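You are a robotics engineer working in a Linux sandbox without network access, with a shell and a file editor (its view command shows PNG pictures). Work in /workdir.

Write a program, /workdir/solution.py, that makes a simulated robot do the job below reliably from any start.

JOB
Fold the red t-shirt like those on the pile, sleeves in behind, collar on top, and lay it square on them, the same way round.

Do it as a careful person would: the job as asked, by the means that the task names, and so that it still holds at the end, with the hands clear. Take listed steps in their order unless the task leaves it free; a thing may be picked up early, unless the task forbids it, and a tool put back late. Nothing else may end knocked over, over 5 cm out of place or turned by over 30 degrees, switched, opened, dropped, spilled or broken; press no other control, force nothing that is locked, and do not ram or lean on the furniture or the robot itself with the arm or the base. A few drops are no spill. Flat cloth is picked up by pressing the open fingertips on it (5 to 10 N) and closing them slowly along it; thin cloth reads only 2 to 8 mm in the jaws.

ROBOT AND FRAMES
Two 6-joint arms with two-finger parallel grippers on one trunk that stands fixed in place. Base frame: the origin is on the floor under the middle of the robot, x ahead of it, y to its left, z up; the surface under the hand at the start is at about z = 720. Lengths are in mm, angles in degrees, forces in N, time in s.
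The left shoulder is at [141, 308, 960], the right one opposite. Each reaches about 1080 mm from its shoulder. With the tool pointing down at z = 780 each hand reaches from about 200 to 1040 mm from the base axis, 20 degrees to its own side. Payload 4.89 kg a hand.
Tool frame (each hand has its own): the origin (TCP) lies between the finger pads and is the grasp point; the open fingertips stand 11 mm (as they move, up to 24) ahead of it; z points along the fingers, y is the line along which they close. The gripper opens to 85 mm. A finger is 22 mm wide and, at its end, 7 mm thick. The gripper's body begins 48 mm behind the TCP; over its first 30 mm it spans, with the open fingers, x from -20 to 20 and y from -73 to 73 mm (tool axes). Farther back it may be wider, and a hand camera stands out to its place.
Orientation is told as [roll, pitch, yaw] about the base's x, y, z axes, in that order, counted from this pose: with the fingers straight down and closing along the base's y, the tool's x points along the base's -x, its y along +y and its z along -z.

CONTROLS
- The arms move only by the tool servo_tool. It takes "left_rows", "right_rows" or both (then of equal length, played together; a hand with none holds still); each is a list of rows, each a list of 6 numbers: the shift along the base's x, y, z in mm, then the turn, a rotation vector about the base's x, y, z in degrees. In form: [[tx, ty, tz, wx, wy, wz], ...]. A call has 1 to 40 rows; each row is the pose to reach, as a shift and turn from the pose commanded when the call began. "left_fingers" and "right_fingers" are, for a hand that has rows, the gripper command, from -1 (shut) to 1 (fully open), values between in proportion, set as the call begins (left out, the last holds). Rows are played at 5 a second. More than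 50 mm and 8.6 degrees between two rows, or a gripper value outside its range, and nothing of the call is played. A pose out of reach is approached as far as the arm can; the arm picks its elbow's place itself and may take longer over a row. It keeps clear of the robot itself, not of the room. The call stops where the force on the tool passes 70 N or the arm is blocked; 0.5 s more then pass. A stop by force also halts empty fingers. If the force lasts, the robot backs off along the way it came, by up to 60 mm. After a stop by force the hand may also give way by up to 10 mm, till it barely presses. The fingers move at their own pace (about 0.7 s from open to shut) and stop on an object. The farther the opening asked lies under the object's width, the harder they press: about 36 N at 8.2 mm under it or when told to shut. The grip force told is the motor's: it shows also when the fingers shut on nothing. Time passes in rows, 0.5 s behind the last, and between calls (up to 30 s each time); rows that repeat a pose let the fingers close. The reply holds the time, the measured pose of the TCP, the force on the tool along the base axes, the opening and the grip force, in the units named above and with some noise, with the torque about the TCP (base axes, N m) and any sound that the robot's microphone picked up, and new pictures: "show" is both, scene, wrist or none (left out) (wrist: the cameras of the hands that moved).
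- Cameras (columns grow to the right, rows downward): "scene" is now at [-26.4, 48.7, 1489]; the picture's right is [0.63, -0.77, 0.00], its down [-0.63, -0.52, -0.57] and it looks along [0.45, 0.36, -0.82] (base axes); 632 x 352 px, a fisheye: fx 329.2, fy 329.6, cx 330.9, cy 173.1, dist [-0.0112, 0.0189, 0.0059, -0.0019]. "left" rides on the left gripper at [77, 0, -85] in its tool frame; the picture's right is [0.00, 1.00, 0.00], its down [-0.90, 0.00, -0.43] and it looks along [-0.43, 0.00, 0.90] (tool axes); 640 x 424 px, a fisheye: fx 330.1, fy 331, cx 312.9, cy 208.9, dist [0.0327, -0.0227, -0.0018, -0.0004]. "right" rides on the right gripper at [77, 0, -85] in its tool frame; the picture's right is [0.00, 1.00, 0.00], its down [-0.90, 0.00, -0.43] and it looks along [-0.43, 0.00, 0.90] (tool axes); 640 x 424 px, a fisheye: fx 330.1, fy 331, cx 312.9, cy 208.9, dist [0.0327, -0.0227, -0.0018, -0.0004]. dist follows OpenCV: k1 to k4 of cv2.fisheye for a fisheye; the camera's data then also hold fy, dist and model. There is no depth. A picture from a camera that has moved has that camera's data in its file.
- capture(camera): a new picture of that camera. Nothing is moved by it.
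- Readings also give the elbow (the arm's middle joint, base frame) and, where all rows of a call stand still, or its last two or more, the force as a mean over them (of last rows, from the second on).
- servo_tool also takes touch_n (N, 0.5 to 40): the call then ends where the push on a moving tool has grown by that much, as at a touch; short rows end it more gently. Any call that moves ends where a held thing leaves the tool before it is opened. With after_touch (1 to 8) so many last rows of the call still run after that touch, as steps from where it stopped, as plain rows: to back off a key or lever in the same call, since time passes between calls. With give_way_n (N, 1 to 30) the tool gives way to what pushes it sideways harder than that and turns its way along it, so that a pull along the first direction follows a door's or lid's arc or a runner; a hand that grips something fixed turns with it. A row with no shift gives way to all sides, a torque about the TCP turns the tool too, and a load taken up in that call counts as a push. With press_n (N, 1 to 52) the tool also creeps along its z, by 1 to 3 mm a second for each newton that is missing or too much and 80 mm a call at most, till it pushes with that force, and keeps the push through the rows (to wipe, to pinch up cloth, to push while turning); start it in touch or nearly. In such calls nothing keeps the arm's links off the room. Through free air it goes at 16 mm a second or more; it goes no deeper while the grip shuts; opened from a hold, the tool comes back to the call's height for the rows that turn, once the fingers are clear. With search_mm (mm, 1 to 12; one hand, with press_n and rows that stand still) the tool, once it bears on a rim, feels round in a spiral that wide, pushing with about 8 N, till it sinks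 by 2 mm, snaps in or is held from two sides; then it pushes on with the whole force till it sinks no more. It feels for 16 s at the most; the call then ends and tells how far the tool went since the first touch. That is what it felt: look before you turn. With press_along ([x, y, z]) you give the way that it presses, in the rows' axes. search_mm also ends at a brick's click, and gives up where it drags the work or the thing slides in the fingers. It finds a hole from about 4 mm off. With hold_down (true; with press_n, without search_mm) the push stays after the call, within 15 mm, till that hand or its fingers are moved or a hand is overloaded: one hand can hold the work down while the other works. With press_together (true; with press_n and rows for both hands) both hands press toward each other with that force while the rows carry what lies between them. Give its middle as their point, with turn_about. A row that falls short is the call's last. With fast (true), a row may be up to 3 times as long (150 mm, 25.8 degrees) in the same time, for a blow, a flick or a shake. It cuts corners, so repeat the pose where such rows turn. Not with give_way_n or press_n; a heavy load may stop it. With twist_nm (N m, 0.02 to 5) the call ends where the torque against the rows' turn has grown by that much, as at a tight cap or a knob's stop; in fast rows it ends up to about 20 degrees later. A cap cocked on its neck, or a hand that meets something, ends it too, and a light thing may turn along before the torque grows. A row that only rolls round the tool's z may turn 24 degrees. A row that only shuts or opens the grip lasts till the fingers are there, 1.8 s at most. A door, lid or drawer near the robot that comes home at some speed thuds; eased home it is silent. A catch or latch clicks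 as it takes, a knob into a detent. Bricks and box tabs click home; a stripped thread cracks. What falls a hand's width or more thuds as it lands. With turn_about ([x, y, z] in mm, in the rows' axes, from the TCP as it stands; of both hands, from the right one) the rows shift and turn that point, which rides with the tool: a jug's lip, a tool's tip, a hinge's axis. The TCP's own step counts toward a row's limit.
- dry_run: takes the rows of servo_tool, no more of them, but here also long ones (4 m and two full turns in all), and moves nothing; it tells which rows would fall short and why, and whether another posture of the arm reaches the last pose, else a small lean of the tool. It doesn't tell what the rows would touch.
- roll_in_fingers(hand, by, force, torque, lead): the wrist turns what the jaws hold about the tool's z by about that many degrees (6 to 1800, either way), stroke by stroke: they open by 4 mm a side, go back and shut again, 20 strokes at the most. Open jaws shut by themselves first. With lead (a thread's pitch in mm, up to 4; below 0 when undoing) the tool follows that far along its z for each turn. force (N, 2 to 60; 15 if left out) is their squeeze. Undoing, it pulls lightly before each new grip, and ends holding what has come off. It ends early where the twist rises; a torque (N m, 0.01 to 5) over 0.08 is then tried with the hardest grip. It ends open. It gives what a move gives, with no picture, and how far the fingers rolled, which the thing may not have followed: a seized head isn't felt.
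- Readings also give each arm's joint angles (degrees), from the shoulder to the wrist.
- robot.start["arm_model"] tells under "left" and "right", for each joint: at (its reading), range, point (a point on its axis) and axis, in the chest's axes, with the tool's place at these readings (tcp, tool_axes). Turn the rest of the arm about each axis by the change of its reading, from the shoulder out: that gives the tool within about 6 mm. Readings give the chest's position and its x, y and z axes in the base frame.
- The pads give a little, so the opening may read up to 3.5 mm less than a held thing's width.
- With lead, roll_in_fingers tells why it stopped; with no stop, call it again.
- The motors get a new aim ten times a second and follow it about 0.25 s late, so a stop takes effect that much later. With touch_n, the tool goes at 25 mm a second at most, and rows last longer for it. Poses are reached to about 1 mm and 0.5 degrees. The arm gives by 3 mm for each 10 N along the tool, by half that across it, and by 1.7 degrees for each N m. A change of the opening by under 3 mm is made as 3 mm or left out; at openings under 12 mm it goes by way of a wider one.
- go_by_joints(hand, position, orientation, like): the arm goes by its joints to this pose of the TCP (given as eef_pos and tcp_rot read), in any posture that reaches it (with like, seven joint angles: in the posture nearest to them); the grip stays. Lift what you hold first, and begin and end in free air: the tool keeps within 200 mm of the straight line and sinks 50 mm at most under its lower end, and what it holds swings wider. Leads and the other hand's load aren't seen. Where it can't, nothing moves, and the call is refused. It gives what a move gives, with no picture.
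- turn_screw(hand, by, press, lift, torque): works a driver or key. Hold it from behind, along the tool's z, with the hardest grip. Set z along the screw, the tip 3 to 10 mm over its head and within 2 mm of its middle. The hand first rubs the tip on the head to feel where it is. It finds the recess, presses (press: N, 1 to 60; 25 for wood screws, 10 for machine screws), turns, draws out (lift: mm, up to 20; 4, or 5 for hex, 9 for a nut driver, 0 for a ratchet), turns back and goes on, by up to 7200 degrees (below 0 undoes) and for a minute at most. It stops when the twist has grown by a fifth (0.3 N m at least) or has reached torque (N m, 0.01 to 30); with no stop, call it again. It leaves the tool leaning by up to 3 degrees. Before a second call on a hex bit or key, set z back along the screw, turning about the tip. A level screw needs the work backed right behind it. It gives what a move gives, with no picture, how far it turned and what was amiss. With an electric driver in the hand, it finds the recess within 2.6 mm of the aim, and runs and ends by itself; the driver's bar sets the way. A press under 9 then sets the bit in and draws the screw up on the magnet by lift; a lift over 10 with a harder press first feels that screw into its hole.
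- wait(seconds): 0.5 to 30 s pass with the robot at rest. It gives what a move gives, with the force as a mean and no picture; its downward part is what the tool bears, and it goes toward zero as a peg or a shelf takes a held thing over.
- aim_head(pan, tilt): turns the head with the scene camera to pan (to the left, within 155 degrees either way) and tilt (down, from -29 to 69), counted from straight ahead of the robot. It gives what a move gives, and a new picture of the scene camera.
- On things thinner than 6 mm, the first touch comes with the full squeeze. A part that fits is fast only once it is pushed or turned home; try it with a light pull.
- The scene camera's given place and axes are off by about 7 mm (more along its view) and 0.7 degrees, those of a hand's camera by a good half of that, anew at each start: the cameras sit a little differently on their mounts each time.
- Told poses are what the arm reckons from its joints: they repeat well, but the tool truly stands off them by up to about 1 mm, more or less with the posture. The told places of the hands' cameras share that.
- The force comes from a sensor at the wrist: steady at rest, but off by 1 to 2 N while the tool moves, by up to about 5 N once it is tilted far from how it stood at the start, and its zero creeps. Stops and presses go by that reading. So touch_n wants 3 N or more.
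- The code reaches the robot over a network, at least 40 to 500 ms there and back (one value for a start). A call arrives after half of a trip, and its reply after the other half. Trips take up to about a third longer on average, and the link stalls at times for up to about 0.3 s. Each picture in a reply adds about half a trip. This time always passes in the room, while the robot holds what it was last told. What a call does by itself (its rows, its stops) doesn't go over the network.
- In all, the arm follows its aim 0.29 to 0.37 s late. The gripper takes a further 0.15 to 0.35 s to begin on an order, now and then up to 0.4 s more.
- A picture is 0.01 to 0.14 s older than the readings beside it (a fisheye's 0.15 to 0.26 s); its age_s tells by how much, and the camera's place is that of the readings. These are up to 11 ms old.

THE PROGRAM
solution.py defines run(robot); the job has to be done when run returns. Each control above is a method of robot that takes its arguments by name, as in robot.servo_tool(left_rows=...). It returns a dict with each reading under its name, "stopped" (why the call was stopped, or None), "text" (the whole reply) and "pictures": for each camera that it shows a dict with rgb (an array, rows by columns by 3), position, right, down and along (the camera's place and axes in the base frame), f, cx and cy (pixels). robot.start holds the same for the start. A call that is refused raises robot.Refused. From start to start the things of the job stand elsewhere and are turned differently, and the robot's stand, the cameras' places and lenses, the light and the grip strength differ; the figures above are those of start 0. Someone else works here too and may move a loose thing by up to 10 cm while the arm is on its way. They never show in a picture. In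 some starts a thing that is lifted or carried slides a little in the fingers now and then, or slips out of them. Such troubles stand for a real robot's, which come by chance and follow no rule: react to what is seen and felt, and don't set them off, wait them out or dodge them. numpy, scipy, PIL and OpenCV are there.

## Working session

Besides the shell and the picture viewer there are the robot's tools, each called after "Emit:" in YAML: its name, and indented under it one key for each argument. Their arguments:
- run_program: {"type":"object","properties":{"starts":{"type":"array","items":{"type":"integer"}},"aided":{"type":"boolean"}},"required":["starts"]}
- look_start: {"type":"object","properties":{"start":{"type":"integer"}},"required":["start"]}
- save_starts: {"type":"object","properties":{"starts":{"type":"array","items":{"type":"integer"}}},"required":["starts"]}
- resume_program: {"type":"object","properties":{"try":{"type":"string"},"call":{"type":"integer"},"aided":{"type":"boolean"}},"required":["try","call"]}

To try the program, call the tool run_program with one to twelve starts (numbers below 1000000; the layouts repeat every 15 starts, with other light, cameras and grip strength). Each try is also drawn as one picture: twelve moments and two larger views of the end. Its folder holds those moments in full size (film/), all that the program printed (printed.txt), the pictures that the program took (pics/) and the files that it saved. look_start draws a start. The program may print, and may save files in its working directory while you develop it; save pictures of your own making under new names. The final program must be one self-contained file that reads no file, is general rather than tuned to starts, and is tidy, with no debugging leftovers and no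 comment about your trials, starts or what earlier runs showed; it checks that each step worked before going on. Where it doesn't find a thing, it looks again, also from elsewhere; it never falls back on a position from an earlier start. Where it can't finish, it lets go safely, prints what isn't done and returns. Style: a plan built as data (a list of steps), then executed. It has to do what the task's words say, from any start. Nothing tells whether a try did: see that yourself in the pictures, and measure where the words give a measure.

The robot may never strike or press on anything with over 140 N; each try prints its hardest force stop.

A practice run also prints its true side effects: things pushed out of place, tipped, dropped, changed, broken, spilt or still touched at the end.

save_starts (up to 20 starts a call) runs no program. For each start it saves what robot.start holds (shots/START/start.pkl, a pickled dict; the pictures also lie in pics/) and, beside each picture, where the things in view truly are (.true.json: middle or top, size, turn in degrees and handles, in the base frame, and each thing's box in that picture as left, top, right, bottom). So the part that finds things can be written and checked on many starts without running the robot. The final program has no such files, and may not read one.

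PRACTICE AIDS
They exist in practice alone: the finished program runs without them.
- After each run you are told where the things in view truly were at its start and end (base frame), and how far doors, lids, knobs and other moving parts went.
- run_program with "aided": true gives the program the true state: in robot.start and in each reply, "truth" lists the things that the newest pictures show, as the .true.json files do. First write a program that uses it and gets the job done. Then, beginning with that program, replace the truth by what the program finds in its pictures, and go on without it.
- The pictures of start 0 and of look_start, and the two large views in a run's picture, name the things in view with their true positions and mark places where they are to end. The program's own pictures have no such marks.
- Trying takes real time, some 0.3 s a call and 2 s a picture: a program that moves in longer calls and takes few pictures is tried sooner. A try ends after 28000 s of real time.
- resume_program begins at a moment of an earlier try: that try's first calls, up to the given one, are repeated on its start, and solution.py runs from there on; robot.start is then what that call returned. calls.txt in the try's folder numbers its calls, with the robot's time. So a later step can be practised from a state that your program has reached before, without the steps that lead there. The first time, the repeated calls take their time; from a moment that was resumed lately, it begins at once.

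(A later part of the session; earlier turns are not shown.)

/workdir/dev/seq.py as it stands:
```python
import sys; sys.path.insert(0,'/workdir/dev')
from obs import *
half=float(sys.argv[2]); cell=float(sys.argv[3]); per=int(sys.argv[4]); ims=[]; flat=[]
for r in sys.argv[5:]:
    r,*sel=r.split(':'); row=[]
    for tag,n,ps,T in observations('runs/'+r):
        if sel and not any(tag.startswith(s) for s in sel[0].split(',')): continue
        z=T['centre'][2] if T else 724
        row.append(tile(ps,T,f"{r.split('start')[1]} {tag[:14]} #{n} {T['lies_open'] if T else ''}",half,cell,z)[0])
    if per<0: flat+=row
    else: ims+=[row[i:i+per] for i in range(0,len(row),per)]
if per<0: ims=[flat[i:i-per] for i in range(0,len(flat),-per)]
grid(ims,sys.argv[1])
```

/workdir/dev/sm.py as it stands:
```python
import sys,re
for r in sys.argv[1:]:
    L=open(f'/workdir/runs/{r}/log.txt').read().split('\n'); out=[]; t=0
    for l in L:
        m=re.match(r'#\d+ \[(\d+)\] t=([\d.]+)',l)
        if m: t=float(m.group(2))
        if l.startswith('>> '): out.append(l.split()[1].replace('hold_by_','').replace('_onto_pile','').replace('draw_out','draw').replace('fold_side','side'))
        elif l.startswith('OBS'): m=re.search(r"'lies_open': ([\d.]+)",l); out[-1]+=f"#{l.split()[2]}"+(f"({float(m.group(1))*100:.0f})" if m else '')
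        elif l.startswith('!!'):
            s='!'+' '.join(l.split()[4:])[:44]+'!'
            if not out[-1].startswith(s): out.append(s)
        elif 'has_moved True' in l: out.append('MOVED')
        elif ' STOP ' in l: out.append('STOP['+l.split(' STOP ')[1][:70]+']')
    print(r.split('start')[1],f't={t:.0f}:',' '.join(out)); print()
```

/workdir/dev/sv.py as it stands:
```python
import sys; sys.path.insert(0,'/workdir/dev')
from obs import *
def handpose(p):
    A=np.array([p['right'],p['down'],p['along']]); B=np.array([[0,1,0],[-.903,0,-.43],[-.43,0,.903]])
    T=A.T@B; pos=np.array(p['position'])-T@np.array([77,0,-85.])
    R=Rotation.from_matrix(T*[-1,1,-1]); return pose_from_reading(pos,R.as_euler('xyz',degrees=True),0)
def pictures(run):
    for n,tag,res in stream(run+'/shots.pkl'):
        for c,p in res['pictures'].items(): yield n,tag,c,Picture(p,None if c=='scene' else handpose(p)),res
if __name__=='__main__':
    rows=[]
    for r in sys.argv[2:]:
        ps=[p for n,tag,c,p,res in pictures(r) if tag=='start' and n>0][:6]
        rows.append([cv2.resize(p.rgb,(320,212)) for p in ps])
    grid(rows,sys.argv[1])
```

Emit:
run_program:
  starts: [77,83,86,75,84,82,78,88,87,76,92,101]
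  aided: true

```text
start 77: the program ran to its end; ended at 282 s after 140 calls; force stops 0; side effects: none; picture: runs/028_start77/film.png
truly, at the start (base frame, mm): red t-shirt middle [587.0, -317.0, 746.0], its own corners (two of the hem, then the upper outer ends) [[601.0, -330.0, 721.0], [589.0, -264.0, 721.0], [581.0, -223.0, 725.0], [624.0, -409.0, 721.0]], the middle of its top edge [626.0, -209.0, 721.0], 24% lying open; folded teal t-shirt middle [384.0, -684.0, 751.0], turned -145.0 degrees; folded yellow t-shirt middle [382.0, -683.0, 730.0], turned -147.0 degrees
truly, at the end (base frame, mm): red t-shirt middle [377.0, -675.0, 775.0], its own corners (two of the hem, then the upper outer ends) [[440.0, -721.0, 767.0], [372.0, -779.0, 766.0], [431.0, -722.0, 781.0], [372.0, -711.0, 767.0]], the middle of its top edge [441.0, -775.0, 763.0], 30% lying open
The folded shirt lies on the pile.
t 281.9

start 83: the program ran to its end; ended at 361 s after 145 calls; force stops 0; side effects: none; picture: runs/028_start83/film.png
truly, at the start (base frame, mm): red t-shirt middle [440.0, -408.0, 746.0], its own corners (two of the hem, then the upper outer ends) [[452.0, -423.0, 721.0], [454.0, -356.0, 721.0], [454.0, -314.0, 725.0], [457.0, -505.0, 721.0]], the middle of its top edge [501.0, -310.0, 721.0], 24% lying open
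truly, at the end (base frame, mm): red t-shirt middle [219.0, -742.0, 776.0], its own corners (two of the hem, then the upper outer ends) [[292.0, -783.0, 769.0], [207.0, -836.0, 778.0], [254.0, -798.0, 773.0], [279.0, -740.0, 799.0]], the middle of its top edge [275.0, -844.0, 763.0], 30% lying open
The folded shirt lies on the pile.
t 359.6

start 86: the program ran to its end; ended at 370 s after 156 calls; force stops 0; side effects: none; picture: runs/028_start86/film.png
truly, at the start (base frame, mm): red t-shirt middle [566.0, -467.0, 746.0], its own corners (two of the hem, then the upper outer ends) [[573.0, -485.0, 721.0], [595.0, -422.0, 721.0], [609.0, -382.0, 725.0], [552.0, -565.0, 721.0]], the middle of its top edge [655.0, -393.0, 721.0], 24% lying open
truly, at the end (base frame, mm): red t-shirt middle [165.0, -769.0, 774.0], its own corners (two of the hem, then the upper outer ends) [[241.0, -757.0, 765.0], [228.0, -860.0, 767.0], [242.0, -751.0, 777.0], [198.0, -810.0, 770.0]], the middle of its top edge [281.0, -802.0, 763.0], 30% lying open
The folded shirt lies on the pile.
t 369.1

start 75: the program ran to its end; ended at 532 s after 233 calls; force stops 0; side effects: none; picture: runs/028_start75/film.png
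truly, at the start (base frame, mm): red t-shirt middle [660.0, 274.0, 746.0], its own corners (two of the hem, then the upper outer ends) [[677.0, 266.0, 721.0], [648.0, 326.0, 721.0], [628.0, 364.0, 725.0], [721.0, 196.0, 721.0]], the middle of its top edge [668.0, 389.0, 721.0], 24% lying open; folded teal t-shirt middle [822.0, -91.0, 751.0], turned -85.0 degrees; folded yellow t-shirt middle [823.0, -85.0, 730.0], turned -87.0 degrees
truly, at the end (base frame, mm): red t-shirt middle [414.0, 451.0, 734.0], its own corners (two of the hem, then the upper outer ends) [[451.0, 417.0, 752.0], [426.0, 718.0, 730.0], [432.0, 481.0, 721.0], [414.0, 226.0, 730.0]], the middle of its top edge [381.0, 338.0, 722.0], 41% lying open
Could not see that the shirt lies neatly: something sticks out of the folded shirt.
late
t 530.9

start 84: the program ran to its end; ended at 530 s after 238 calls; force stops 0; side effects: none; picture: runs/028_start84/film.png
truly, at the start (base frame, mm): red t-shirt middle [622.0, 74.0, 746.0], its own corners (two of the hem, then the upper outer ends) [[640.0, 70.0, 721.0], [597.0, 122.0, 721.0], [570.0, 154.0, 725.0], [699.0, 13.0, 721.0]], the middle of its top edge [602.0, 187.0, 721.0], 24% lying open; folded teal t-shirt middle [692.0, -231.0, 751.0], turned -80.0 degrees; folded yellow t-shirt middle [692.0, -222.0, 730.0], turned -83.0 degrees
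truly, at the end (base frame, mm): red t-shirt middle [640.0, 155.0, 726.0], its own corners (two of the hem, then the upper outer ends) [[445.0, 325.0, 726.0], [446.0, 6.0, 729.0], [715.0, -49.0, 747.0], [728.0, 376.0, 722.0]], the middle of its top edge [650.0, 135.0, 726.0], 69% lying open
Could not fold its left side in behind: the side is not folded straight.
late
t 529.1

start 82: the program ran to its end; ended at 285 s after 126 calls; force stops 0; side effects: none; picture: runs/028_start82/film.png
truly, at the start (base frame, mm): red t-shirt middle [665.0, 156.0, 746.0], its own corners (two of the hem, then the upper outer ends) [[680.0, 144.0, 721.0], [667.0, 210.0, 721.0], [659.0, 251.0, 725.0], [703.0, 65.0, 721.0]], the middle of its top edge [704.0, 265.0, 721.0], 24% lying open; folded teal t-shirt middle [587.0, -323.0, 751.0], turned -115.0 degrees; folded yellow t-shirt middle [585.0, -314.0, 730.0], turned -118.0 degrees
truly, at the end (base frame, mm): red t-shirt middle [581.0, -325.0, 774.0], its own corners (two of the hem, then the upper outer ends) [[675.0, -337.0, 777.0], [644.0, -373.0, 776.0], [665.0, -328.0, 775.0], [601.0, -375.0, 772.0]], the middle of its top edge [678.0, -372.0, 763.0], 28% lying open
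The folded shirt lies on the pile.
t 283.3

start 78: the program ran to its end; ended at 228 s after 125 calls; force stops 0; side effects: none; picture: runs/028_start78/film.png
truly, at the start (base frame, mm): red t-shirt middle [680.0, 63.0, 746.0], its own corners (two of the hem, then the upper outer ends) [[696.0, 53.0, 721.0], [674.0, 116.0, 721.0], [659.0, 155.0, 725.0], [731.0, -22.0, 721.0]], the middle of its top edge [701.0, 176.0, 721.0], 24% lying open; folded teal t-shirt middle [609.0, -300.0, 751.0], turned -92.0 degrees; folded yellow t-shirt middle [607.0, -299.0, 730.0], turned -94.0 degrees
truly, at the end (base frame, mm): red t-shirt middle [598.0, -301.0, 775.0], its own corners (two of the hem, then the upper outer ends) [[691.0, -262.0, 766.0], [658.0, -334.0, 776.0], [667.0, -266.0, 778.0], [628.0, -329.0, 773.0]], the middle of its top edge [713.0, -306.0, 763.0], 28% lying open
The folded shirt lies on the pile.
t 228.0

start 88: the program ran to its end; ended at 255 s after 126 calls; force stops 0; side effects: none; picture: runs/028_start88/film.png
truly, at the start (base frame, mm): red t-shirt middle [600.0, 145.0, 746.0], its own corners (two of the hem, then the upper outer ends) [[619.0, 140.0, 721.0], [578.0, 193.0, 721.0], [551.0, 226.0, 725.0], [675.0, 80.0, 721.0]], the middle of its top edge [585.0, 259.0, 721.0], 24% lying open; folded teal t-shirt middle [605.0, -297.0, 751.0], turned -66.0 degrees; folded yellow t-shirt middle [602.0, -296.0, 730.0], turned -68.0 degrees
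truly, at the end (base frame, mm): red t-shirt middle [600.0, -297.0, 777.0], its own corners (two of the hem, then the upper outer ends) [[645.0, -232.0, 766.0], [690.0, -286.0, 769.0], [636.0, -236.0, 789.0], [638.0, -284.0, 789.0]], the middle of its top edge [705.0, -255.0, 763.0], 28% lying open
The folded shirt lies on the pile.
t 254.2

start 87: the program ran to its end; ended at 247 s after 126 calls; force stops 0; side effects: none; picture: runs/028_start87/film.png
truly, at the start (base frame, mm): red t-shirt middle [749.0, 181.0, 746.0], its own corners (two of the hem, then the upper outer ends) [[768.0, 180.0, 721.0], [717.0, 224.0, 721.0], [685.0, 251.0, 725.0], [835.0, 133.0, 721.0]], the middle of its top edge [711.0, 289.0, 721.0], 24% lying open; folded teal t-shirt middle [799.0, -127.0, 751.0], turned -55.0 degrees; folded yellow t-shirt middle [794.0, -129.0, 730.0], turned -58.0 degrees
truly, at the end (base frame, mm): red t-shirt middle [796.0, -132.0, 776.0], its own corners (two of the hem, then the upper outer ends) [[836.0, -71.0, 764.0], [870.0, -126.0, 779.0], [821.0, -72.0, 785.0], [863.0, -125.0, 773.0]], the middle of its top edge [894.0, -58.0, 761.0], 31% lying open
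The folded shirt lies on the pile.
t 246.7

start 76: the program ran to its end; ended at 244 s after 123 calls; force stops 0; side effects: none; picture: runs/028_start76/film.png
truly, at the start (base frame, mm): red t-shirt middle [614.0, 126.0, 746.0], its own corners (two of the hem, then the upper outer ends) [[633.0, 125.0, 721.0], [583.0, 169.0, 721.0], [551.0, 197.0, 725.0], [699.0, 76.0, 721.0]], the middle of its top edge [578.0, 235.0, 721.0], 24% lying open; folded teal t-shirt middle [580.0, -341.0, 751.0], turned -96.0 degrees; folded yellow t-shirt middle [579.0, -342.0, 730.0], turned -98.0 degrees
truly, at the end (base frame, mm): red t-shirt middle [572.0, -342.0, 774.0], its own corners (two of the hem, then the upper outer ends) [[667.0, -309.0, 772.0], [643.0, -384.0, 772.0], [632.0, -299.0, 777.0], [603.0, -376.0, 772.0]], the middle of its top edge [688.0, -360.0, 763.0], 28% lying open
The folded shirt lies on the pile.
t 243.8

start 92: the program ran to its end; ended at 529 s after 239 calls; force stops 0; side effects: none; picture: runs/028_start92/film.png
truly, at the start (base frame, mm): red t-shirt middle [587.0, -317.0, 746.0], its own corners (two of the hem, then the upper outer ends) [[601.0, -330.0, 721.0], [589.0, -264.0, 721.0], [581.0, -223.0, 725.0], [624.0, -409.0, 721.0]], the middle of its top edge [626.0, -209.0, 721.0], 24% lying open; folded teal t-shirt middle [384.0, -684.0, 751.0], turned -145.0 degrees; folded yellow t-shirt middle [382.0, -683.0, 730.0], turned -147.0 degrees
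truly, at the end (base frame, mm): red t-shirt middle [582.0, -133.0, 725.0], its own corners (two of the hem, then the upper outer ends) [[360.0, 13.0, 724.0], [363.0, -284.0, 727.0], [651.0, -291.0, 721.0], [696.0, 4.0, 721.0]], the middle of its top edge [780.0, -129.0, 722.0], 89% lying open
late
t 528.4

start 101: the program ran to its end; ended at 536 s after 225 calls; force stops 0; side effects: none; picture: runs/028_start101/film.png
truly, at the start (base frame, mm): red t-shirt middle [566.0, -467.0, 746.0], its own corners (two of the hem, then the upper outer ends) [[573.0, -485.0, 721.0], [595.0, -422.0, 721.0], [609.0, -382.0, 725.0], [552.0, -565.0, 721.0]], the middle of its top edge [655.0, -393.0, 721.0], 24% lying open
truly, at the end (base frame, mm): red t-shirt middle [445.0, -347.0, 732.0], its own corners (two of the hem, then the upper outer ends) [[434.0, -65.0, 739.0], [392.0, -332.0, 746.0], [523.0, -538.0, 724.0], [450.0, -421.0, 735.0]], the middle of its top edge [467.0, -504.0, 727.0], 38% lying open
Could not fold its left side in behind: the hands have no room for this fold.
Could not fold its left side in behind: the hands have no room for this fold.
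late
t 534.8
```

```bash
cd /workdir; cp -r src old/src_i; R=$(ls runs | grep ^028); python3 dev/sm.py $R ; rm -f view/*.png; python3 dev/fin.py view/a.png $R; python3 dev/k24.py $R; python3 dev/k23.py $R; for r in 77 83 86; do tail -1 runs/028_start$r/log.txt | cut -c1-200; done
```

```text
101 t=535: survey#27(24) return_pile draw#37(50) ends#54(65) draw#65(46) sleeves#82(69) sleeves !the hands have no room to lift the shirt by !#87(69) draw#97(36) ends#117(69) sleeves#136(70) hem#150(87) sleeves#167(72) hem#181(92) side !the hands have no room for this fold!#186(92) return_pile hem#200(88) side !the hands have no room for this fold!#205(88) return_pile draw#215(43) draw#225(38)

75 t=531: survey#27(24) return_pile draw#37(45) ends#54(62) sleeves !an arm did not get where it was sent!#62(62) sleeves !an arm did not get where it was sent!#70(62) draw#80(47) draw#90(42) ends#107(58) sleeves#121(81) hem#135(89) side#150(69) side#162(50) stack#176(30) inspect !something sticks out of the folded shirt!#181(30) return_pile take_off_pile#193(34) draw#203(43) ends#220(49) draw#230(41)

76 t=244: survey#26(24) return_pile draw#36(44) ends#50(64) sleeves#67(80) hem#81(87) side#93(73) side#105(51) stack#120(28) inspect return_pile return_pile

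77 t=282: survey#26(24) return_pile draw#36(44) ends#53(63) sleeves#70(66) hem#84(88) side#96(72) side#108(52) stack route_to_berth shove_pile#129(30) inspect return_pile shove_pile#137(30) return_pile

78 t=228: survey#26(24) return_pile draw#36(44) ends#53(63) sleeves#67(66) hem#81(89) side#95(72) side#107(50) stack#122(28) inspect return_pile return_pile

82 t=283: survey#26(24) return_pile draw#36(45) ends#53(59) sleeves#70(65) hem#84(89) side#96(73) side#108(49) stack#123(28) inspect return_pile return_pile

83 t=360: survey#26(24) return_pile draw#39(46) ends#56(67) sleeves#73(88) hem#87(90) side#99(72) side#111(51) stack route_to_berth shove_pile#133(30) inspect return_pile shove_pile#142(30) return_pile

84 t=529: survey#26(24) return_pile draw#36(44) ends#53(63) sleeves#67(65) draw#77(46) ends#94(60) sleeves#111(67) hem#125(90) draw#135(44) sleeves#149(59) sleeves#163(69) hem#177(87) side#191(70) !the side is not folded straight!#196(70) return_pile draw#206(37) ends#223(64) sleeves#237(69)

86 t=369: survey#27(24) return_pile draw#37(42) ends#54(68) sleeves#71(88) hem#85(89) side#97(73) side#109(50) stack route_to_berth shove_pile route_to_berth shove_pile#137(30) inspect return_pile shove_pile#145(30) shove_pile#153(30) return_pile

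87 t=247: survey#26(24) return_pile draw#36(53) ends#53(66) sleeves#70(84) hem#84(88) side#97(71) side#109(52) stack#123(31) inspect return_pile return_pile

88 t=254: survey#26(24) return_pile draw#37(57) ends#54(64) sleeves#71(64) hem#85(89) side#97(72) side#109(50) stack#123(28) inspect return_pile return_pile

92 t=528: survey#26(24) return_pile draw#36(43) ends#53(52) draw#63(39) ends#80(73) hem#94(89) sleeves#108(82) draw#119(42) sleeves#133(63) draw#143(46) ends#160(74) hem#174(88) draw#184(47) draw#194(48) ends#211(65) sleeves#225(72) hem#239(89)

028_start75 176 stac back    5 front    6 right  -16 left   11 fit [218. 188.] turn 0.4 out 15 | mid [-1. -2.] top 795.0 hem [[84.0, 39.0], [69.0, -57.0]] neck [115.  -3.] pile [ 0. -0.] 0.3
028_start76 120 stac back    2 front    3 right   -9 left    0 fit [218. 184.] turn -0.5 out 10 | mid [-8. -2.] top 795.0 hem [[83.0, 41.0], [67.0, -36.0]] neck [109.  -8.] pile [-1. -2.] 0.9
028_start77 129 shov back    0 front    7 right  -11 left    6 fit [221. 195.] turn -0.2 out 11 | mid [-8. -2.] top 795.0 hem [[64.0, 28.0], [77.0, -62.0]] neck [111.  -1.] pile [-0. -0.] 0.6
028_start77 137 shov back   -4 front    6 right  -10 left   10 fit [223. 198.] turn -2.1 out 12 | mid [-12.   0.] top 795.0 hem [[62.0, 27.0], [72.0, -62.0]] neck [107.  -3.] pile [0. 0.] 0.0
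028_start78 122 stac back   -4 front   -4 right  -12 left    4 fit [214. 189.] turn -0.1 out 12 | mid [-11.  -1.] top 797.0 hem [[81.0, 41.0], [50.0, -32.0]] neck [104.  -2.] pile [-3. -1.] 0.4
028_start82 123 stac back    3 front   -5 right  -14 left    2 fit [209. 195.] turn 1.7 out 9 | mid [-5. -4.] top 793.0 hem [[86.0, 25.0], [73.0, -21.0]] neck [103.  -6.] pile [-4. -2.] 0.3
028_start83 133 shov back   -1 front    6 right  -11 left    8 fit [222. 191.] turn 0.1 out 11 | mid [-8.  0.] top 804.0 hem [[67.0, 40.0], [66.0, -61.0]] neck [108.  -8.] pile [-1. -0.] 0.3
028_start83 142 shov back   -3 front   10 right   -6 left   13 fit [222. 192.] turn -2.8 out 12 | mid [-6.  7.] top 804.0 hem [[70.0, 43.0], [63.0, -57.0]] neck [109.  -7.] pile [0. 0.] 0.0
028_start86 137 shov back    0 front   11 right  -18 left   -3 fit [227. 188.] turn 1.1 out 12 | mid [-8. -6.] top 794.0 hem [[63.0, 24.0], [75.0, -78.0]] neck [113.  -9.] pile [-1. -1.] 0.6
028_start86 145 shov back    6 front   15 right  -17 left   -3 fit [224. 189.] turn -0.8 out 12 | mid [-3. -3.] top 794.0 hem [[68.0, 24.0], [77.0, -78.0]] neck [116.  -9.] pile [0. 0.] 0.0
028_start86 153 shov back    2 front   11 right  -25 left  -11 fit [225. 190.] turn 1.0 out 10 | mid [ -5. -12.] top 794.0 hem [[66.0, 18.0], [78.0, -85.0]] neck [115. -16.] pile [0. 0.] 0.0
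028_start87 123 stac back    1 front   10 right  -10 left    1 fit [223. 188.] turn -1.1 out 13 | mid [-5. -2.] top 794.0 hem [[62.0, 25.0], [59.0, -40.0]] neck [117.   2.] pile [-1. -4.] 0.3
028_start88 123 stac back    5 front    9 right   -1 left    6 fit [216. 182.] turn 3.6 out 10 | mid [-5.  2.] top 801.0 hem [[63.0, 43.0], [82.0, -25.0]] neck [108.  -2.] pile [ 2. -2.] 1.1
start75 162 pile [228.4, 190.3] strip [176. 175. 181.] packet [180. 197. 217.] mid [ 1. -1. -3.] ends [-110.  120.]
start76 105 pile [227.6, 188.8] strip [174. 172. 182.] packet [179. 188. 198.] mid [ 3. -1. -4.] ends [-112.  119.]
start77 108 pile [229.3, 190.2] strip [184. 180. 185.] packet [191. 198. 207.] mid [ 2. -3. -3.] ends [-114.  122.]
start78 107 pile [226.4, 188.3] strip [178. 173. 182.] packet [181. 192. 204.] mid [ 6.  1. -3.] ends [-115.  113.]
start82 108 pile [224.6, 187.8] strip [167. 165. 178.] packet [170. 192. 204.] mid [ 4. -1. -4.] ends [-108.  114.]
start83 111 pile [227.6, 189.8] strip [179. 175. 182.] packet [182. 198. 207.] mid [ 1. -1. -1.] ends [-114.  122.]
start86 109 pile [229.9, 189.4] strip [175. 167. 172.] packet [171. 191. 204.] mid [ -2.  -9. -10.] ends [-113.  127.]
start87 109 pile [228.0, 187.3] strip [175. 180. 183.] packet [184. 190. 200.] mid [-1. -2. -1.] ends [-112.  126.]
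start88 109 pile [226.3, 186.2] strip [173. 171. 177.] packet [175. 186. 195.] mid [-2.  3.  4.] ends [-111.  121.]
[ 175.  173.  182.  180.  192.  204.    1.   -1.   -3. -112.  121.] [4. 5. 4. 6. 4. 6. 3. 3. 3. 2. 4.]
start75 162 w 175.0 before [ 22. -38.  45. -36.] after [ 39. -57.  16. -12.] [('l', '348', '747.8', '14', '6.4'), ('r', '220', '747.5', '15', '7.2')] ['6.1', '6.7']
start76 105 w 174.0 before [ 28. -16.  60. -48.] after [ 41. -35.  48. -31.] [('l', '187', '748.1', '16', '7.4'), ('r', '60', '747.7', '15', '8.6')] ['6.6', '7.4']
start77 108 w 182.0 before [ 33. -42.  36. -28.] after [ 27. -63.  19. -25.] [('l', '-43', '747.9', '13', '7.5'), ('r', '-177', '747.7', '18', '6.5')] ['7.3', '6.5']
start78 107 w 175.0 before [ 35. -17.  61. -37.] after [ 41. -32.  37. -27.] [('l', '214', '748.1', '15', '8.0'), ('r', '88', '747.9', '15', '8.0')] ['7.2', '6.8']
start82 108 w 165.0 before [ 26.  -5.  63. -54.] after [ 26. -20.  30. -40.] [('l', '192', '747.4', '14', '7.2'), ('r', '65', '748.6', '13', '6.9')] ['6.9', '6.3']
start83 111 w 176.0 before [ 32. -22.  12.  47.] after [ 40. -61.  -1.  51.] [('l', '-35', '748.5', '14', '6.9'), ('r', '-152', '747.6', '18', '7.2')] ['6.3', '6.9']
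start86 109 w 170.0 before [ 23. -23.  35. -42.] after [ 24. -79.  30. -37.] [('l', '-114', '747.9', '12', '6.3'), ('r', '-230', '747.5', '15', '7.3')] ['6.3', '7.3']
start87 109 w 178.0 before [ 21. -40.  47. -48.] after [ 28. -36.  36. -31.] [('l', '322', '747.8', '14', '6.8'), ('r', '193', '747.7', '12', '7.2')] ['6.4', '7.2']
start88 109 w 172.0 before [ 28. -29.  42.  -1.] after [ 44. -24.  44.  -0.] [('l', '154', '748.5', '16', '8.0'), ('r', '31', '747.6', '16', '7.3')] ['6.6', '6.3']
TRUTH {'red t-shirt': ([377.0, -675.0, 775.0], None), 'folded teal t-shirt': ([383.0, -681.0, 751.0], -148.0), 'folded yellow t-shirt': ([378.0, -681.0, 730.0], -149.0), 'frog game leaflet': ([-36.0, 
TRUTH {'red t-shirt': ([219.0, -742.0, 776.0], None), 'folded teal t-shirt': ([223.0, -748.0, 751.0], -147.0), 'folded yellow t-shirt': ([213.0, -751.0, 730.0], -147.0), 'frog game leaflet': ([-142.0,
TRUTH {'red t-shirt': ([165.0, -769.0, 774.0], None), 'folded teal t-shirt': ([177.0, -765.0, 751.0], -104.0), 'folded yellow t-shirt': ([174.0, -769.0, 730.0], -105.0), 'green game deck': ([-272.0, -
```

View /workdir/view/a.png

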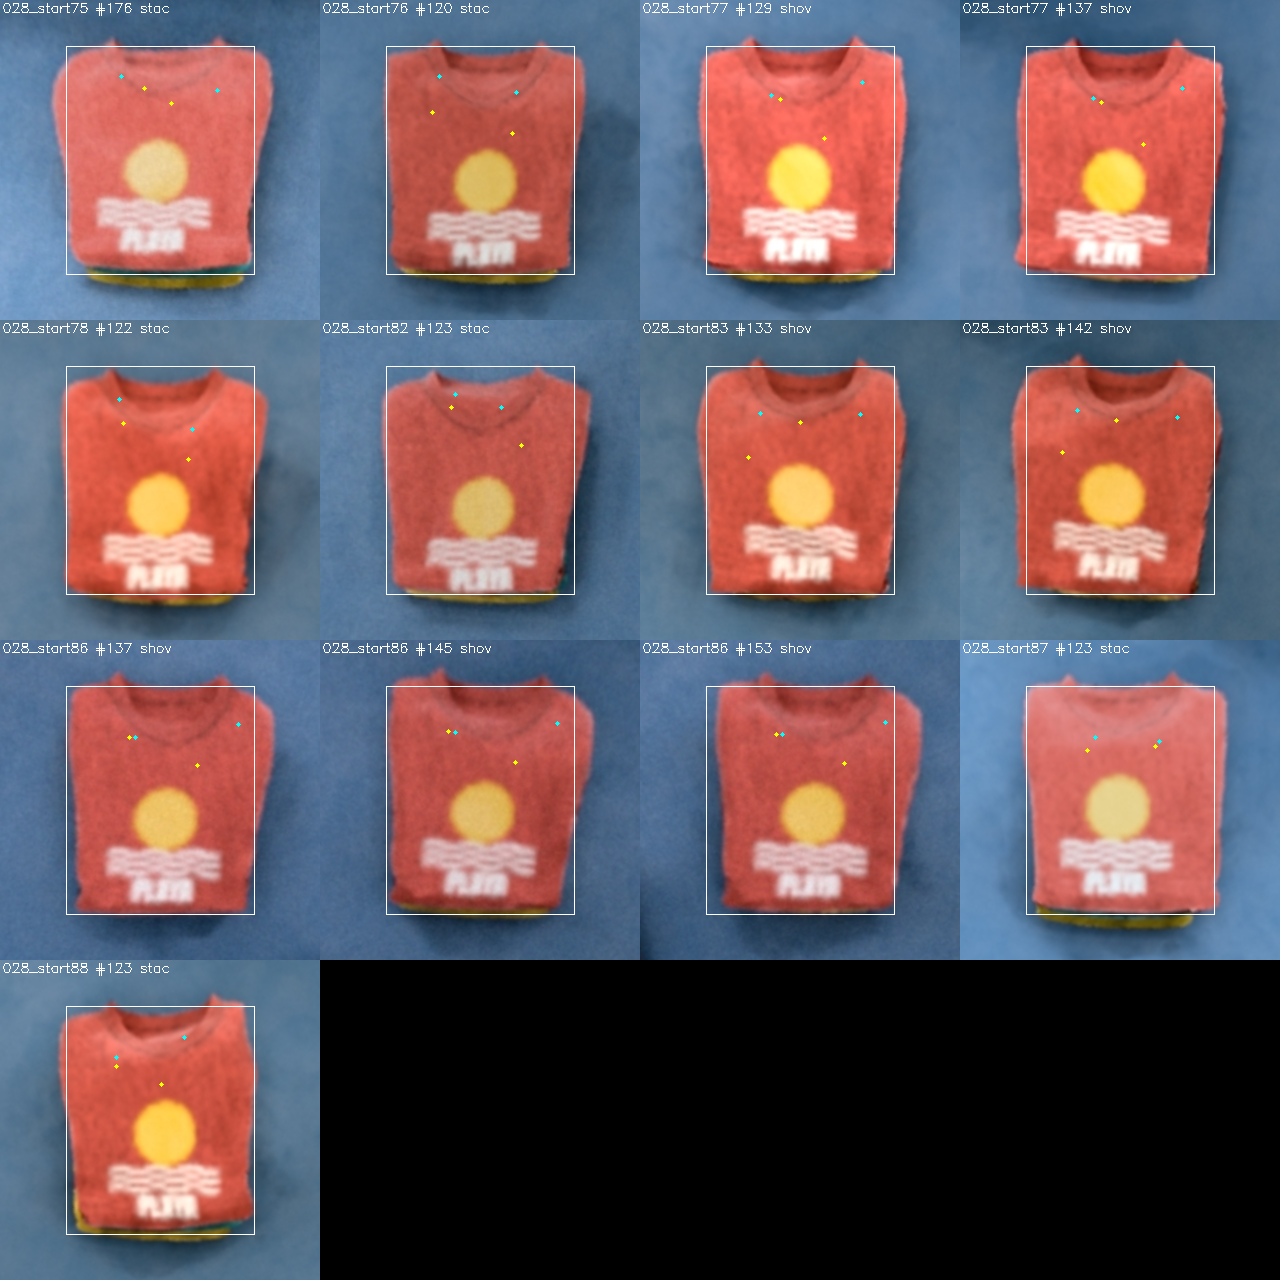

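```bash
cd /workdir && rm -f view/*.png; python3 dev/seq.py view/a.png 330 2.6 -9 028_start84 028_start92 >/dev/null; python3 dev/seq.py view/b.png 330 2.6 -9 028_start101 028_start75 >/dev/null; for r in 84 92 101 75; do echo == $r; grep -E '^>> |  = hold|^!!|flat_frame|find_hem|find_sleeve|^OBS' runs/028_start$r/log.txt | sed -E "s/\{'centre.*//" | cut -c1-110 | tr '\n' ';' | sed 's/>> /\n>> /g; s/  = //g; s/  */ /g' | cut -c1-330; echo; done
```

```text
== 84

>> survey;OBS survey 26 [618.7 81.8] area 35696.0 print 0.0 ;
>> return_pile;find_hem (F([673.4 146.1] -156.5) 0.29);find_sleeve (F([ 348.2 -110.8] 53.7) 0.60 -1);
>> draw_out [727.1 -11. ] 1;OBS draw_out 36 [581.4 105.7] area 64776.0 print 0.0 ;find_hem (F([469.5 -40.8] 37.8) 0.39);find_sleeve (F([ 717.9 -168.7] 107.7) 0.66 1);
>> hold_by_ends [764.8 287.7] [488. -75.5];hold_by_ends F([649.8 -4.9] 135.0);OBS hold_by_ends 53 [594.4 21.6] area 93100.0 print 0.0 ;find_hem (F([502.9 208.9] -60.1) 0.43);find_sleeve (F([ 613.9 -189.1] 90.3) 0.94 1);
>> hold_by_sleeves F([ 613.9 -189.1] 90.3);hold_by_sleeves F([709.8 155.1] -180.0);OBS hold_by_sleeves 67 [585.8 157.1] area 98016.0 print 0.0 ;find_hem (F([442.5 163.4] 1.3) 0.79);flat_frame None;find_sleeve (F([840.1 65.7] 149.3) 0.74 1);
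>> draw_out [437.8 12.4] 1;OBS draw_out 77 [605.4 123.7] area 68392.0 print 912.0 ;find_hem (F([432.9 -4.1] 60.8) 0.44);find_sleeve (F([ 681.2 -123. ] 79.2) 0.65 1);
>> hold_by_ends [788.7 314.4] [431.3 9. ];hold_by_ends F([649.8 -4.9] 135.0);OBS hold_by_ends 94 [622.4 28.6] area 88548.0 print 844.0 ;find_hem (F([451.7 152.4] -44.5) 0.33);find_sleeve (F([838.8 -18.9] 173.7) 0.91 -1);
>> hold_by_sleeves F([838.8 -18.9] 173.7);hold_by_sleeves F([709.8 155.1] -180.0);OBS hold_by_sleeves 111 [607.8 158.1] area 99380.0 print 0.0 ;find_hem (F([458.2 167.4] -2.3) 0.96);flat_frame None;
>> hold_by_hem F([458.2 167.4] -2.3);hold_by_hem F([369.8 215.1] -7.5);OBS hold_by_hem 125 [555.1 170. ] area 136500.0 print 0.0 ;find_hem (F([357.7 214.1] -8.1) 0.98);flat_frame F([357.7 214.1] -8.6);
>> draw_out [672.2 -42.2] 1;OBS draw_out 135 [608.4 160.7] area 64912.0 print 0.0 ;find_hem (F([654.8 358. ] -110.6) 0.34);find_sleeve (F([394.4 381.6] -48.8) 0.73 1);
>> hold_by_sleeves F([394.4 381.6] -48.8);hold_by_sleeves F([709.8 155.1] -180.0);OBS hold_by_sleeves 149 [596.8 158.1] area 89164.0 print 0.0 ;find_hem (F([580.9 19.1] 71.0) 0.38);find_sleeve (F([846.1 12.9] 134.7) 0.98 1);
>> hold_by_sleeves F([846.1 12.9] 134.7);hold_by_sleeves F([709.8 155.1] -180.0);OBS hold_by_sleeves 163 [572.8 165.1] area 103340.0 print 0.0 ;find_hem (F([417.3 148.1] 3.3) 0.96);flat_frame None;
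>> hold_by_hem F([417.3 148.1] 3.3);hold_by_hem F([369.8 215.1] -7.5);OBS hold_by_hem 177 [556.1 178. ] area 131828.0 print 3840.0 ;find_hem (F([358.1 214.7] -8.0) 0.97);flat_frame F([358.1 214.7] -7.2);
>> fold_side 1 25;OBS fold_side 191 [564.1 187. ] area 104616.0 print 3908.0 ;!! trouble in fold_side the side is not folded straight;OBS fold_side 196 [563.1 187. ] area 104572.0 print 3912.0 ;
>> return_pile;find_hem (F([354.7 257.2] -8.0) 0.63);find_sleeve (F([739.4 116.6] 142.9) 0.76 1);
>> draw_out [375.3 355.3] 1;OBS draw_out 206 [601.4 106.7] area 53552.0 print 2596.0 ;find_hem (F([602.6 250.7] -77.9) 0.30);find_sleeve (F([891.6 -31.6] 169.8) 0.59 -1);
>> hold_by_ends [762.3 282.5] [448.9 -64.4];hold_by_ends F([649.8 -4.9] 135.0);OBS hold_by_ends 223 [627.4 44.6] area 95288.0 print 0.0 ;find_hem (F([638.8 217.1] -110.5) 0.43);find_sleeve (F([840.1 42.8] -176.4) 0.93 -1);
>> hold_by_sleeves F([840.1 42.8] -176.4);hold_by_sleeves F([709.8 155.1] -180.0);OBS hold_by_sleeves 237 [592.8 154.1] area 103808.0 print 388.0 ;

== 92

>> survey;OBS survey 26 [ 579.6 -307.5] area 34596.0 print 0.0 ;
>> return_pile;find_hem (F([ 710.3 -272.2] -131.4) 0.27);find_sleeve (F([ 270.1 -237. ] -32.7) 0.60 1);
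>> draw_out [ 640.3 -438. ] 1;OBS draw_out 36 [565.8 -74.6] area 62204.0 print 1540.0 ;find_hem (F([409.3 77.2] -65.1) 0.31);find_sleeve (F([ 248. -157.1] 9.1) 0.60 1);
>> hold_by_ends [515.1 133.8] [ 534.6 -283. ];hold_by_ends F([ 659. -193.5] -165.0);OBS hold_by_ends 53 [ 578.8 -194.2] area 76388.0 print 0.0 ;find_hem (F([ 430.5 -164.4] -4.1) 0.51);find_sleeve (F([ 822.9 -293.8] 146.5) 0.80 1);
>> draw_out [ 426.4 -325.5];OBS draw_out 63 [ 588. -337.5] area 56020.0 print 0.0 ;find_hem (F([ 556.9 -114.8] -100.1) 0.38);find_sleeve (F([ 272.2 -225.2] 6.6) 0.55 -1);
>> hold_by_ends [ 598.9 -568.2] [ 498.3 -105.6];hold_by_ends F([ 439. -193.5] 7.5);OBS hold_by_ends 80 [ 562.3 -203.3] area 107428.0 print 0.0 ;find_hem (F([ 721.8 -150.8] -170.1) 0.98);flat_frame None;
>> hold_by_hem F([ 721.8 -150.8] -170.1);hold_by_hem F([679. 46.5] -127.5);OBS hold_by_hem 94 [574.3 -95.1] area 132012.0 print 0.0 ;find_hem (F([690. 55.4] -126.7) 0.97);flat_frame F([690. 55.4] -126.4);
>> hold_by_sleeves F([690. 55.4] -126.7);hold_by_sleeves F([ 699. -193.5] -165.0);OBS hold_by_sleeves 108 [ 556.8 -236.2] area 122144.0 print 5940.0 ;find_hem (F([ 383.2 -352.3] 33.2) 0.45);find_sleeve (F([ 372.7 -358.8] 37.2) 0.68 -1);
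>> draw_out [ 771.5 -365.1] 1;OBS draw_out 119 [605.8 -85.6] area 60364.0 print 0.0 ;find_hem (F([428.9 75.9] -57.6) 0.37);find_sleeve (F([ 262.2 -133.6] 7.0) 0.87 1);
>> hold_by_sleeves F([ 262.2 -133.6] 7.0);hold_by_sleeves F([ 699. -253.5] -180.0);OBS hold_by_sleeves 133 [ 579. -247.5] area 92060.0 print 2684.0 ;find_hem (F([ 557. -405.2] 75.8) 0.44);find_sleeve (F([ 814.8 -410.2] 136.3) 0.89 1);
>> draw_out [ 421.8 -373. ];OBS draw_out 143 [ 617. -335.5] area 66580.0 print 5344.0 ;find_hem (F([ 574.9 -105.2] -94.8) 0.39);find_sleeve (F([ 330.5 -144.4] -34.1) 0.71 1);
>> hold_by_ends [ 605.3 -568.8] [ 517.2 -101.7];hold_by_ends F([ 439. -373.5] 30.0);OBS hold_by_ends 160 [ 539.2 -351.5] area 108596.0 print 5648.0 ;find_hem (F([ 690.9 -219.5] -146.9) 0.96);flat_frame None;
>> hold_by_hem F([ 690.9 -219.5] -146.9);hold_by_hem F([679. 6.5] -135.0);OBS hold_by_hem 174 [ 552.6 -114.9] area 131640.0 print 5556.0 ;find_hem (F([682.7 14.4] -135.4) 0.93);flat_frame F([682.7 14.4] -134.5);
>> draw_out [ 544.1 -350.4] 1;OBS draw_out 184 [ 563. -111.5] area 68456.0 print 0.0 ;find_hem (F([658.2 -82.8] -158.0) 0.54);find_sleeve (F([ 304.5 -285.1] 44.5) 0.74 -1);
>> draw_out [ 535.1 -299.4];OBS draw_out 194 [ 596. -329.5] area 70288.0 print 0.0 ;find_hem (F([641.7 -91.3] -84.4) 0.47);find_sleeve (F([ 269.6 -346.9] 6.9) 0.67 -1);
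>> hold_by_ends [ 596.9 -571. ] [678.9 -88.2];hold_by_ends F([699. -33.5] -135.0);OBS hold_by_ends 211 [679.6 -87.9] area 97064.0 print 0.0 ;find_hem (F([890. -72.8] -178.1) 0.34);find_sleeve (F([892.3 -63.5] -176.8) 0.95 1);
>> hold_by_sleeves F([892.3 -63.5] -176.8);hold_by_sleeves F([ 699. -253.5] -180.0);OBS hold_by_sleeves 225 [ 578. -258.5] area 105172.0 print 0.0 ;find_hem (F([ 417.5 -272.2] 2.4) 0.98);flat_frame None;
>> hold_by_hem F([ 417.5 -272.2] 2.4);hold_by_hem F([ 379. -133.5] 0.0);OBS hold_by_hem 239 [ 573. -129.5] area 131296.0 print 5856.0 ;

== 101

>> survey;OBS survey 27 [ 572.5 -474.6] area 34516.0 print 0.0 ;
>> return_pile;find_hem (F([ 451.4 -514.5] 57.4) 0.34);find_sleeve (F([ 330.9 -237.6] -62.6) 0.60 1);
>> draw_out [ 550.8 -597.2] 1;OBS draw_out 37 [ 515.3 -223.7] area 73344.0 print 1136.0 ;find_hem (F([348.3 -99.5] -51.3) 0.39);find_sleeve (F([ 198.4 -316.7] 11.8) 0.67 1);
>> hold_by_ends [440.3 -21.9] [ 453.2 -428.2];hold_by_ends F([ 373.5 -381.5] 15.0);OBS hold_by_ends 54 [ 474.7 -381.7] area 94428.0 print 2700.0 ;find_hem (F([ 593. -233.7] -148.5) 0.49);find_sleeve (F([ 305.6 -530.6] 61.1) 0.83 -1);
>> draw_out [ 668.6 -379.5];OBS draw_out 65 [ 538.3 -295.7] area 66232.0 print 700.0 ;find_hem (F([ 457.9 -484.1] 82.0) 0.41);find_sleeve (F([ 218.6 -377. ] 19.3) 0.91 -1);
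>> hold_by_sleeves F([ 218.6 -377. ] 19.3);hold_by_sleeves F([ 673.5 -521.5] 157.5);OBS hold_by_sleeves 82 [ 602.7 -501.9] area 99872.0 print 4836.0 ;find_hem (F([ 450.3 -664.4] 63.0) 0.36);find_sleeve (F([ 712.5 -692.1] 108.7) 0.97 1);
>> hold_by_sleeves F([ 712.5 -692.1] 108.7);!! trouble in hold_by_sleeves the hands have no room to lift the shirt by both places;OBS hold_by_sleeves 87 [ 603.7 -501.9] area 99784.0 print 4960.0 ;find_hem (F([ 450.4 -664.4] 63.1) 0.37);find_sleeve (F([ 713. -691.9] 108.8) 0.97 1);
>> draw_out [ 380.9 -470.1];OBS draw_out 97 [ 479.5 -301.5] area 51932.0 print 0.0 ;find_hem (F([ 519.4 -516.2] 75.4) 0.35);find_sleeve (F([ 170.8 -458.3] 27.0) 0.61 -1);
>> hold_by_ends [455.3 -62.1] [ 572.5 -541.2];hold_by_ends F([ 393.5 -361.5] 22.5);OBS hold_by_ends 117 [ 474.3 -386.9] area 100008.0 print 3596.0 ;find_hem (F([ 600.6 -240.9] -141.8) 0.38);find_sleeve (F([ 349.2 -569.2] 67.7) 0.96 -1);
>> hold_by_sleeves F([ 349.2 -569.2] 67.7);hold_by_sleeves F([ 333.5 -421.5] 15.0);OBS hold_by_sleeves 136 [ 437.7 -430.7] area 102244.0 print 0.0 ;find_hem (F([ 598.2 -371.5] -168.4) 0.93);flat_frame None;
>> hold_by_hem F([ 598.2 -371.5] -168.4);hold_by_hem F([ 673.5 -421.5] 142.5);OBS hold_by_hem 150 [ 553.8 -311.7] area 129968.0 print 0.0 ;find_hem (F([ 688.4 -434.8] 140.1) 0.84);flat_frame F([ 688.4 -434.8] 139.4);
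>> hold_by_sleeves F([ 688.4 -434.8] 140.1);hold_by_sleeves F([ 673.5 -521.5] 157.5);OBS hold_by_sleeves 167 [ 585.7 -492.9] area 106520.0 print 352.0 ;find_hem (F([ 425.6 -423.7] -20.6) 0.98);flat_frame None;
>> hold_by_hem F([ 425.6 -423.7] -20.6);hold_by_hem F([ 373.5 -241.5] -7.5);OBS hold_by_hem 181 [ 560.8 -298.6] area 135196.0 print 6064.0 ;find_hem (F([ 358.3 -240.2] -7.3) 0.98);flat_frame F([ 358.3 -240.2] -6.5);
>> fold_side 1 25;!! trouble in fold_side the hands have no room for this fold;OBS fold_side 186 [ 560.8 -298.6] area 135348.0 print 3640.0 ;
>> return_pile;find_hem (F([ 358.3 -240.6] -7.3) 0.97);flat_frame F([ 358.3 -240.6] -6.6);
>> hold_by_hem F([ 358.3 -240.6] -7.3);hold_by_hem F([ 373.5 -241.5] -7.5);OBS hold_by_hem 200 [ 555.8 -294.6] area 129844.0 print 5800.0 ;find_hem (F([ 360.7 -240.7] -9.2) 0.91);flat_frame F([ 360.7 -240.7] -7.5);
>> fold_side 1 25;!! trouble in fold_side the hands have no room for this fold;OBS fold_side 205 [ 555.8 -293.6] area 129880.0 print 6084.0 ;
>> return_pile;find_hem (F([ 360.4 -240.4] -9.3) 0.91);flat_frame F([ 360.4 -240.4] -7.7);
>> draw_out [ 734.9 -117.1] 1;OBS draw_out 215 [ 535.3 -297.7] area 63696.0 print 5556.0 ;find_hem (F([ 352.9 -174.8] -54.8) 0.30);
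>> draw_out [ 429.1 -439.7] 1;OBS draw_out 225 [ 451.5 -300.5] area 53112.0 print 752.0 ;

== 75

>> survey;OBS survey 27 [652.8 285.7] area 35340.0 print 0.0 ;
>> return_pile;find_hem (F([764.6 351.3] -112.9) 0.26);find_sleeve (F([354. 159.2] 40.6) 0.60 -1);
>> draw_out [744.2 167.1] 1;OBS draw_out 37 [587.1 482.9] area 66276.0 print 1388.0 ;find_hem (F([578.3 274.2] 104.7) 0.36);find_sleeve (F([285.4 411.8] 38.9) 0.58 -1);
>> hold_by_ends [585.3 714.9] [520.8 251.2];hold_by_ends F([795.1 305.9] 157.5);OBS hold_by_ends 54 [712.4 306.4] area 91352.0 print 0.0 ;find_hem (F([583.4 450.6] -32.6) 0.45);find_sleeve (F([858.6 139.2] 116.3) 0.82 1);
>> hold_by_sleeves F([858.6 139.2] 116.3);!! trouble in hold_by_sleeves an arm did not get where it was sent;OBS hold_by_sleeves 62 [713.4 307.4] area 91456.0 print 0.0 ;find_hem (F([583.4 450.4] -32.8) 0.45);find_sleeve (F([858.3 139.4] 116.3) 0.82 1);
>> hold_by_sleeves F([858.3 139.4] 116.3);!! trouble in hold_by_sleeves an arm did not get where it was sent;OBS hold_by_sleeves 70 [713.4 307.4] area 91440.0 print 0.0 ;find_hem (F([583.3 450.6] -32.7) 0.44);
>> draw_out [499.5 311.6] 1;OBS draw_out 80 [461.1 445.9] area 69996.0 print 0.0 ;find_hem (F([340.4 658. ] -79.3) 0.36);
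>> draw_out [506.2 203.9] 1;OBS draw_out 90 [484.1 488.9] area 61028.0 print 0.0 ;find_hem (F([441.3 238.7] 96.0) 0.34);find_sleeve (F([828.2 506.2] -172.9) 0.56 -1);
>> hold_by_ends [479.3 741.1] [582.4 236.8];hold_by_ends F([375.1 425.9] -15.0);OBS hold_by_ends 107 [462.3 422.1] area 85348.0 print 0.0 ;find_hem (F([293. 610.3] -64.5) 0.32);find_sleeve (F([272.5 602.4] -61.7) 0.95 1);
>> hold_by_sleeves F([272.5 602.4] -61.7);hold_by_sleeves F([715.1 165.9] 150.0);OBS hold_by_sleeves 121 [610.9 214.9] area 120508.0 print 6096.0 ;find_hem (F([447.6 323.6] -29.3) 0.85);flat_frame None;
>> hold_by_hem F([447.6 323.6] -29.3);hold_by_hem F([355.1 265.9] 0.0);OBS hold_by_hem 135 [552.1 245.9] area 132880.0 print 6180.0 ;find_hem (F([342.9 262.6] -1.1) 0.97);flat_frame F([342.9 262.6] -2.4);
>> fold_side 1 25;OBS fold_side 150 [550.1 234.9] area 104156.0 print 6104.0 ;
>> fold_side -1 0;OBS fold_side 162 [548.1 280.9] area 75436.0 print 6284.0 ;
>> stack;OBS stack 176 [828. -88.4] area 42256.0 print 6756.0 ;
>> inspect;!! trouble in folded something sticks out of the folded shirt;!! trouble in inspect something sticks out of the folded shirt;OBS inspect 181 [828. -89.4] area 42328.0 print 6784.0 ;
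>> return_pile;
>> take_off_pile;OBS take_off_pile 193 [487.1 157.9] area 51148.0 print 4824.0 ;find_hem (F([574.5 363.8] -94.0) 0.31);find_sleeve (F([163.2 57.5] 22.4) 0.53 -1);
>> draw_out [454.8 375.8] 1;OBS draw_out 203 [442.1 444.9] area 63024.0 print 5220.0 ;find_hem (F([471.1 244.3] 77.3) 0.45);find_sleeve (F([126.4 404.3] 2.6) 0.67 1);
>> hold_by_ends [432.5 664.6] [510.7 224.9];hold_by_ends F([375.1 325.9] 0.0);OBS hold_by_ends 220 [465.1 343.9] area 71244.0 print 2360.0 ;find_hem (F([494.4 198.2] 123.8) 0.59);find_sleeve (F([225.5 160.9] 66.7) 0.74 -1);
>> draw_out [358. 115.1] 1;OBS draw_out 230 [412.1 477.9] area 59960.0 print 912.0 ;
```

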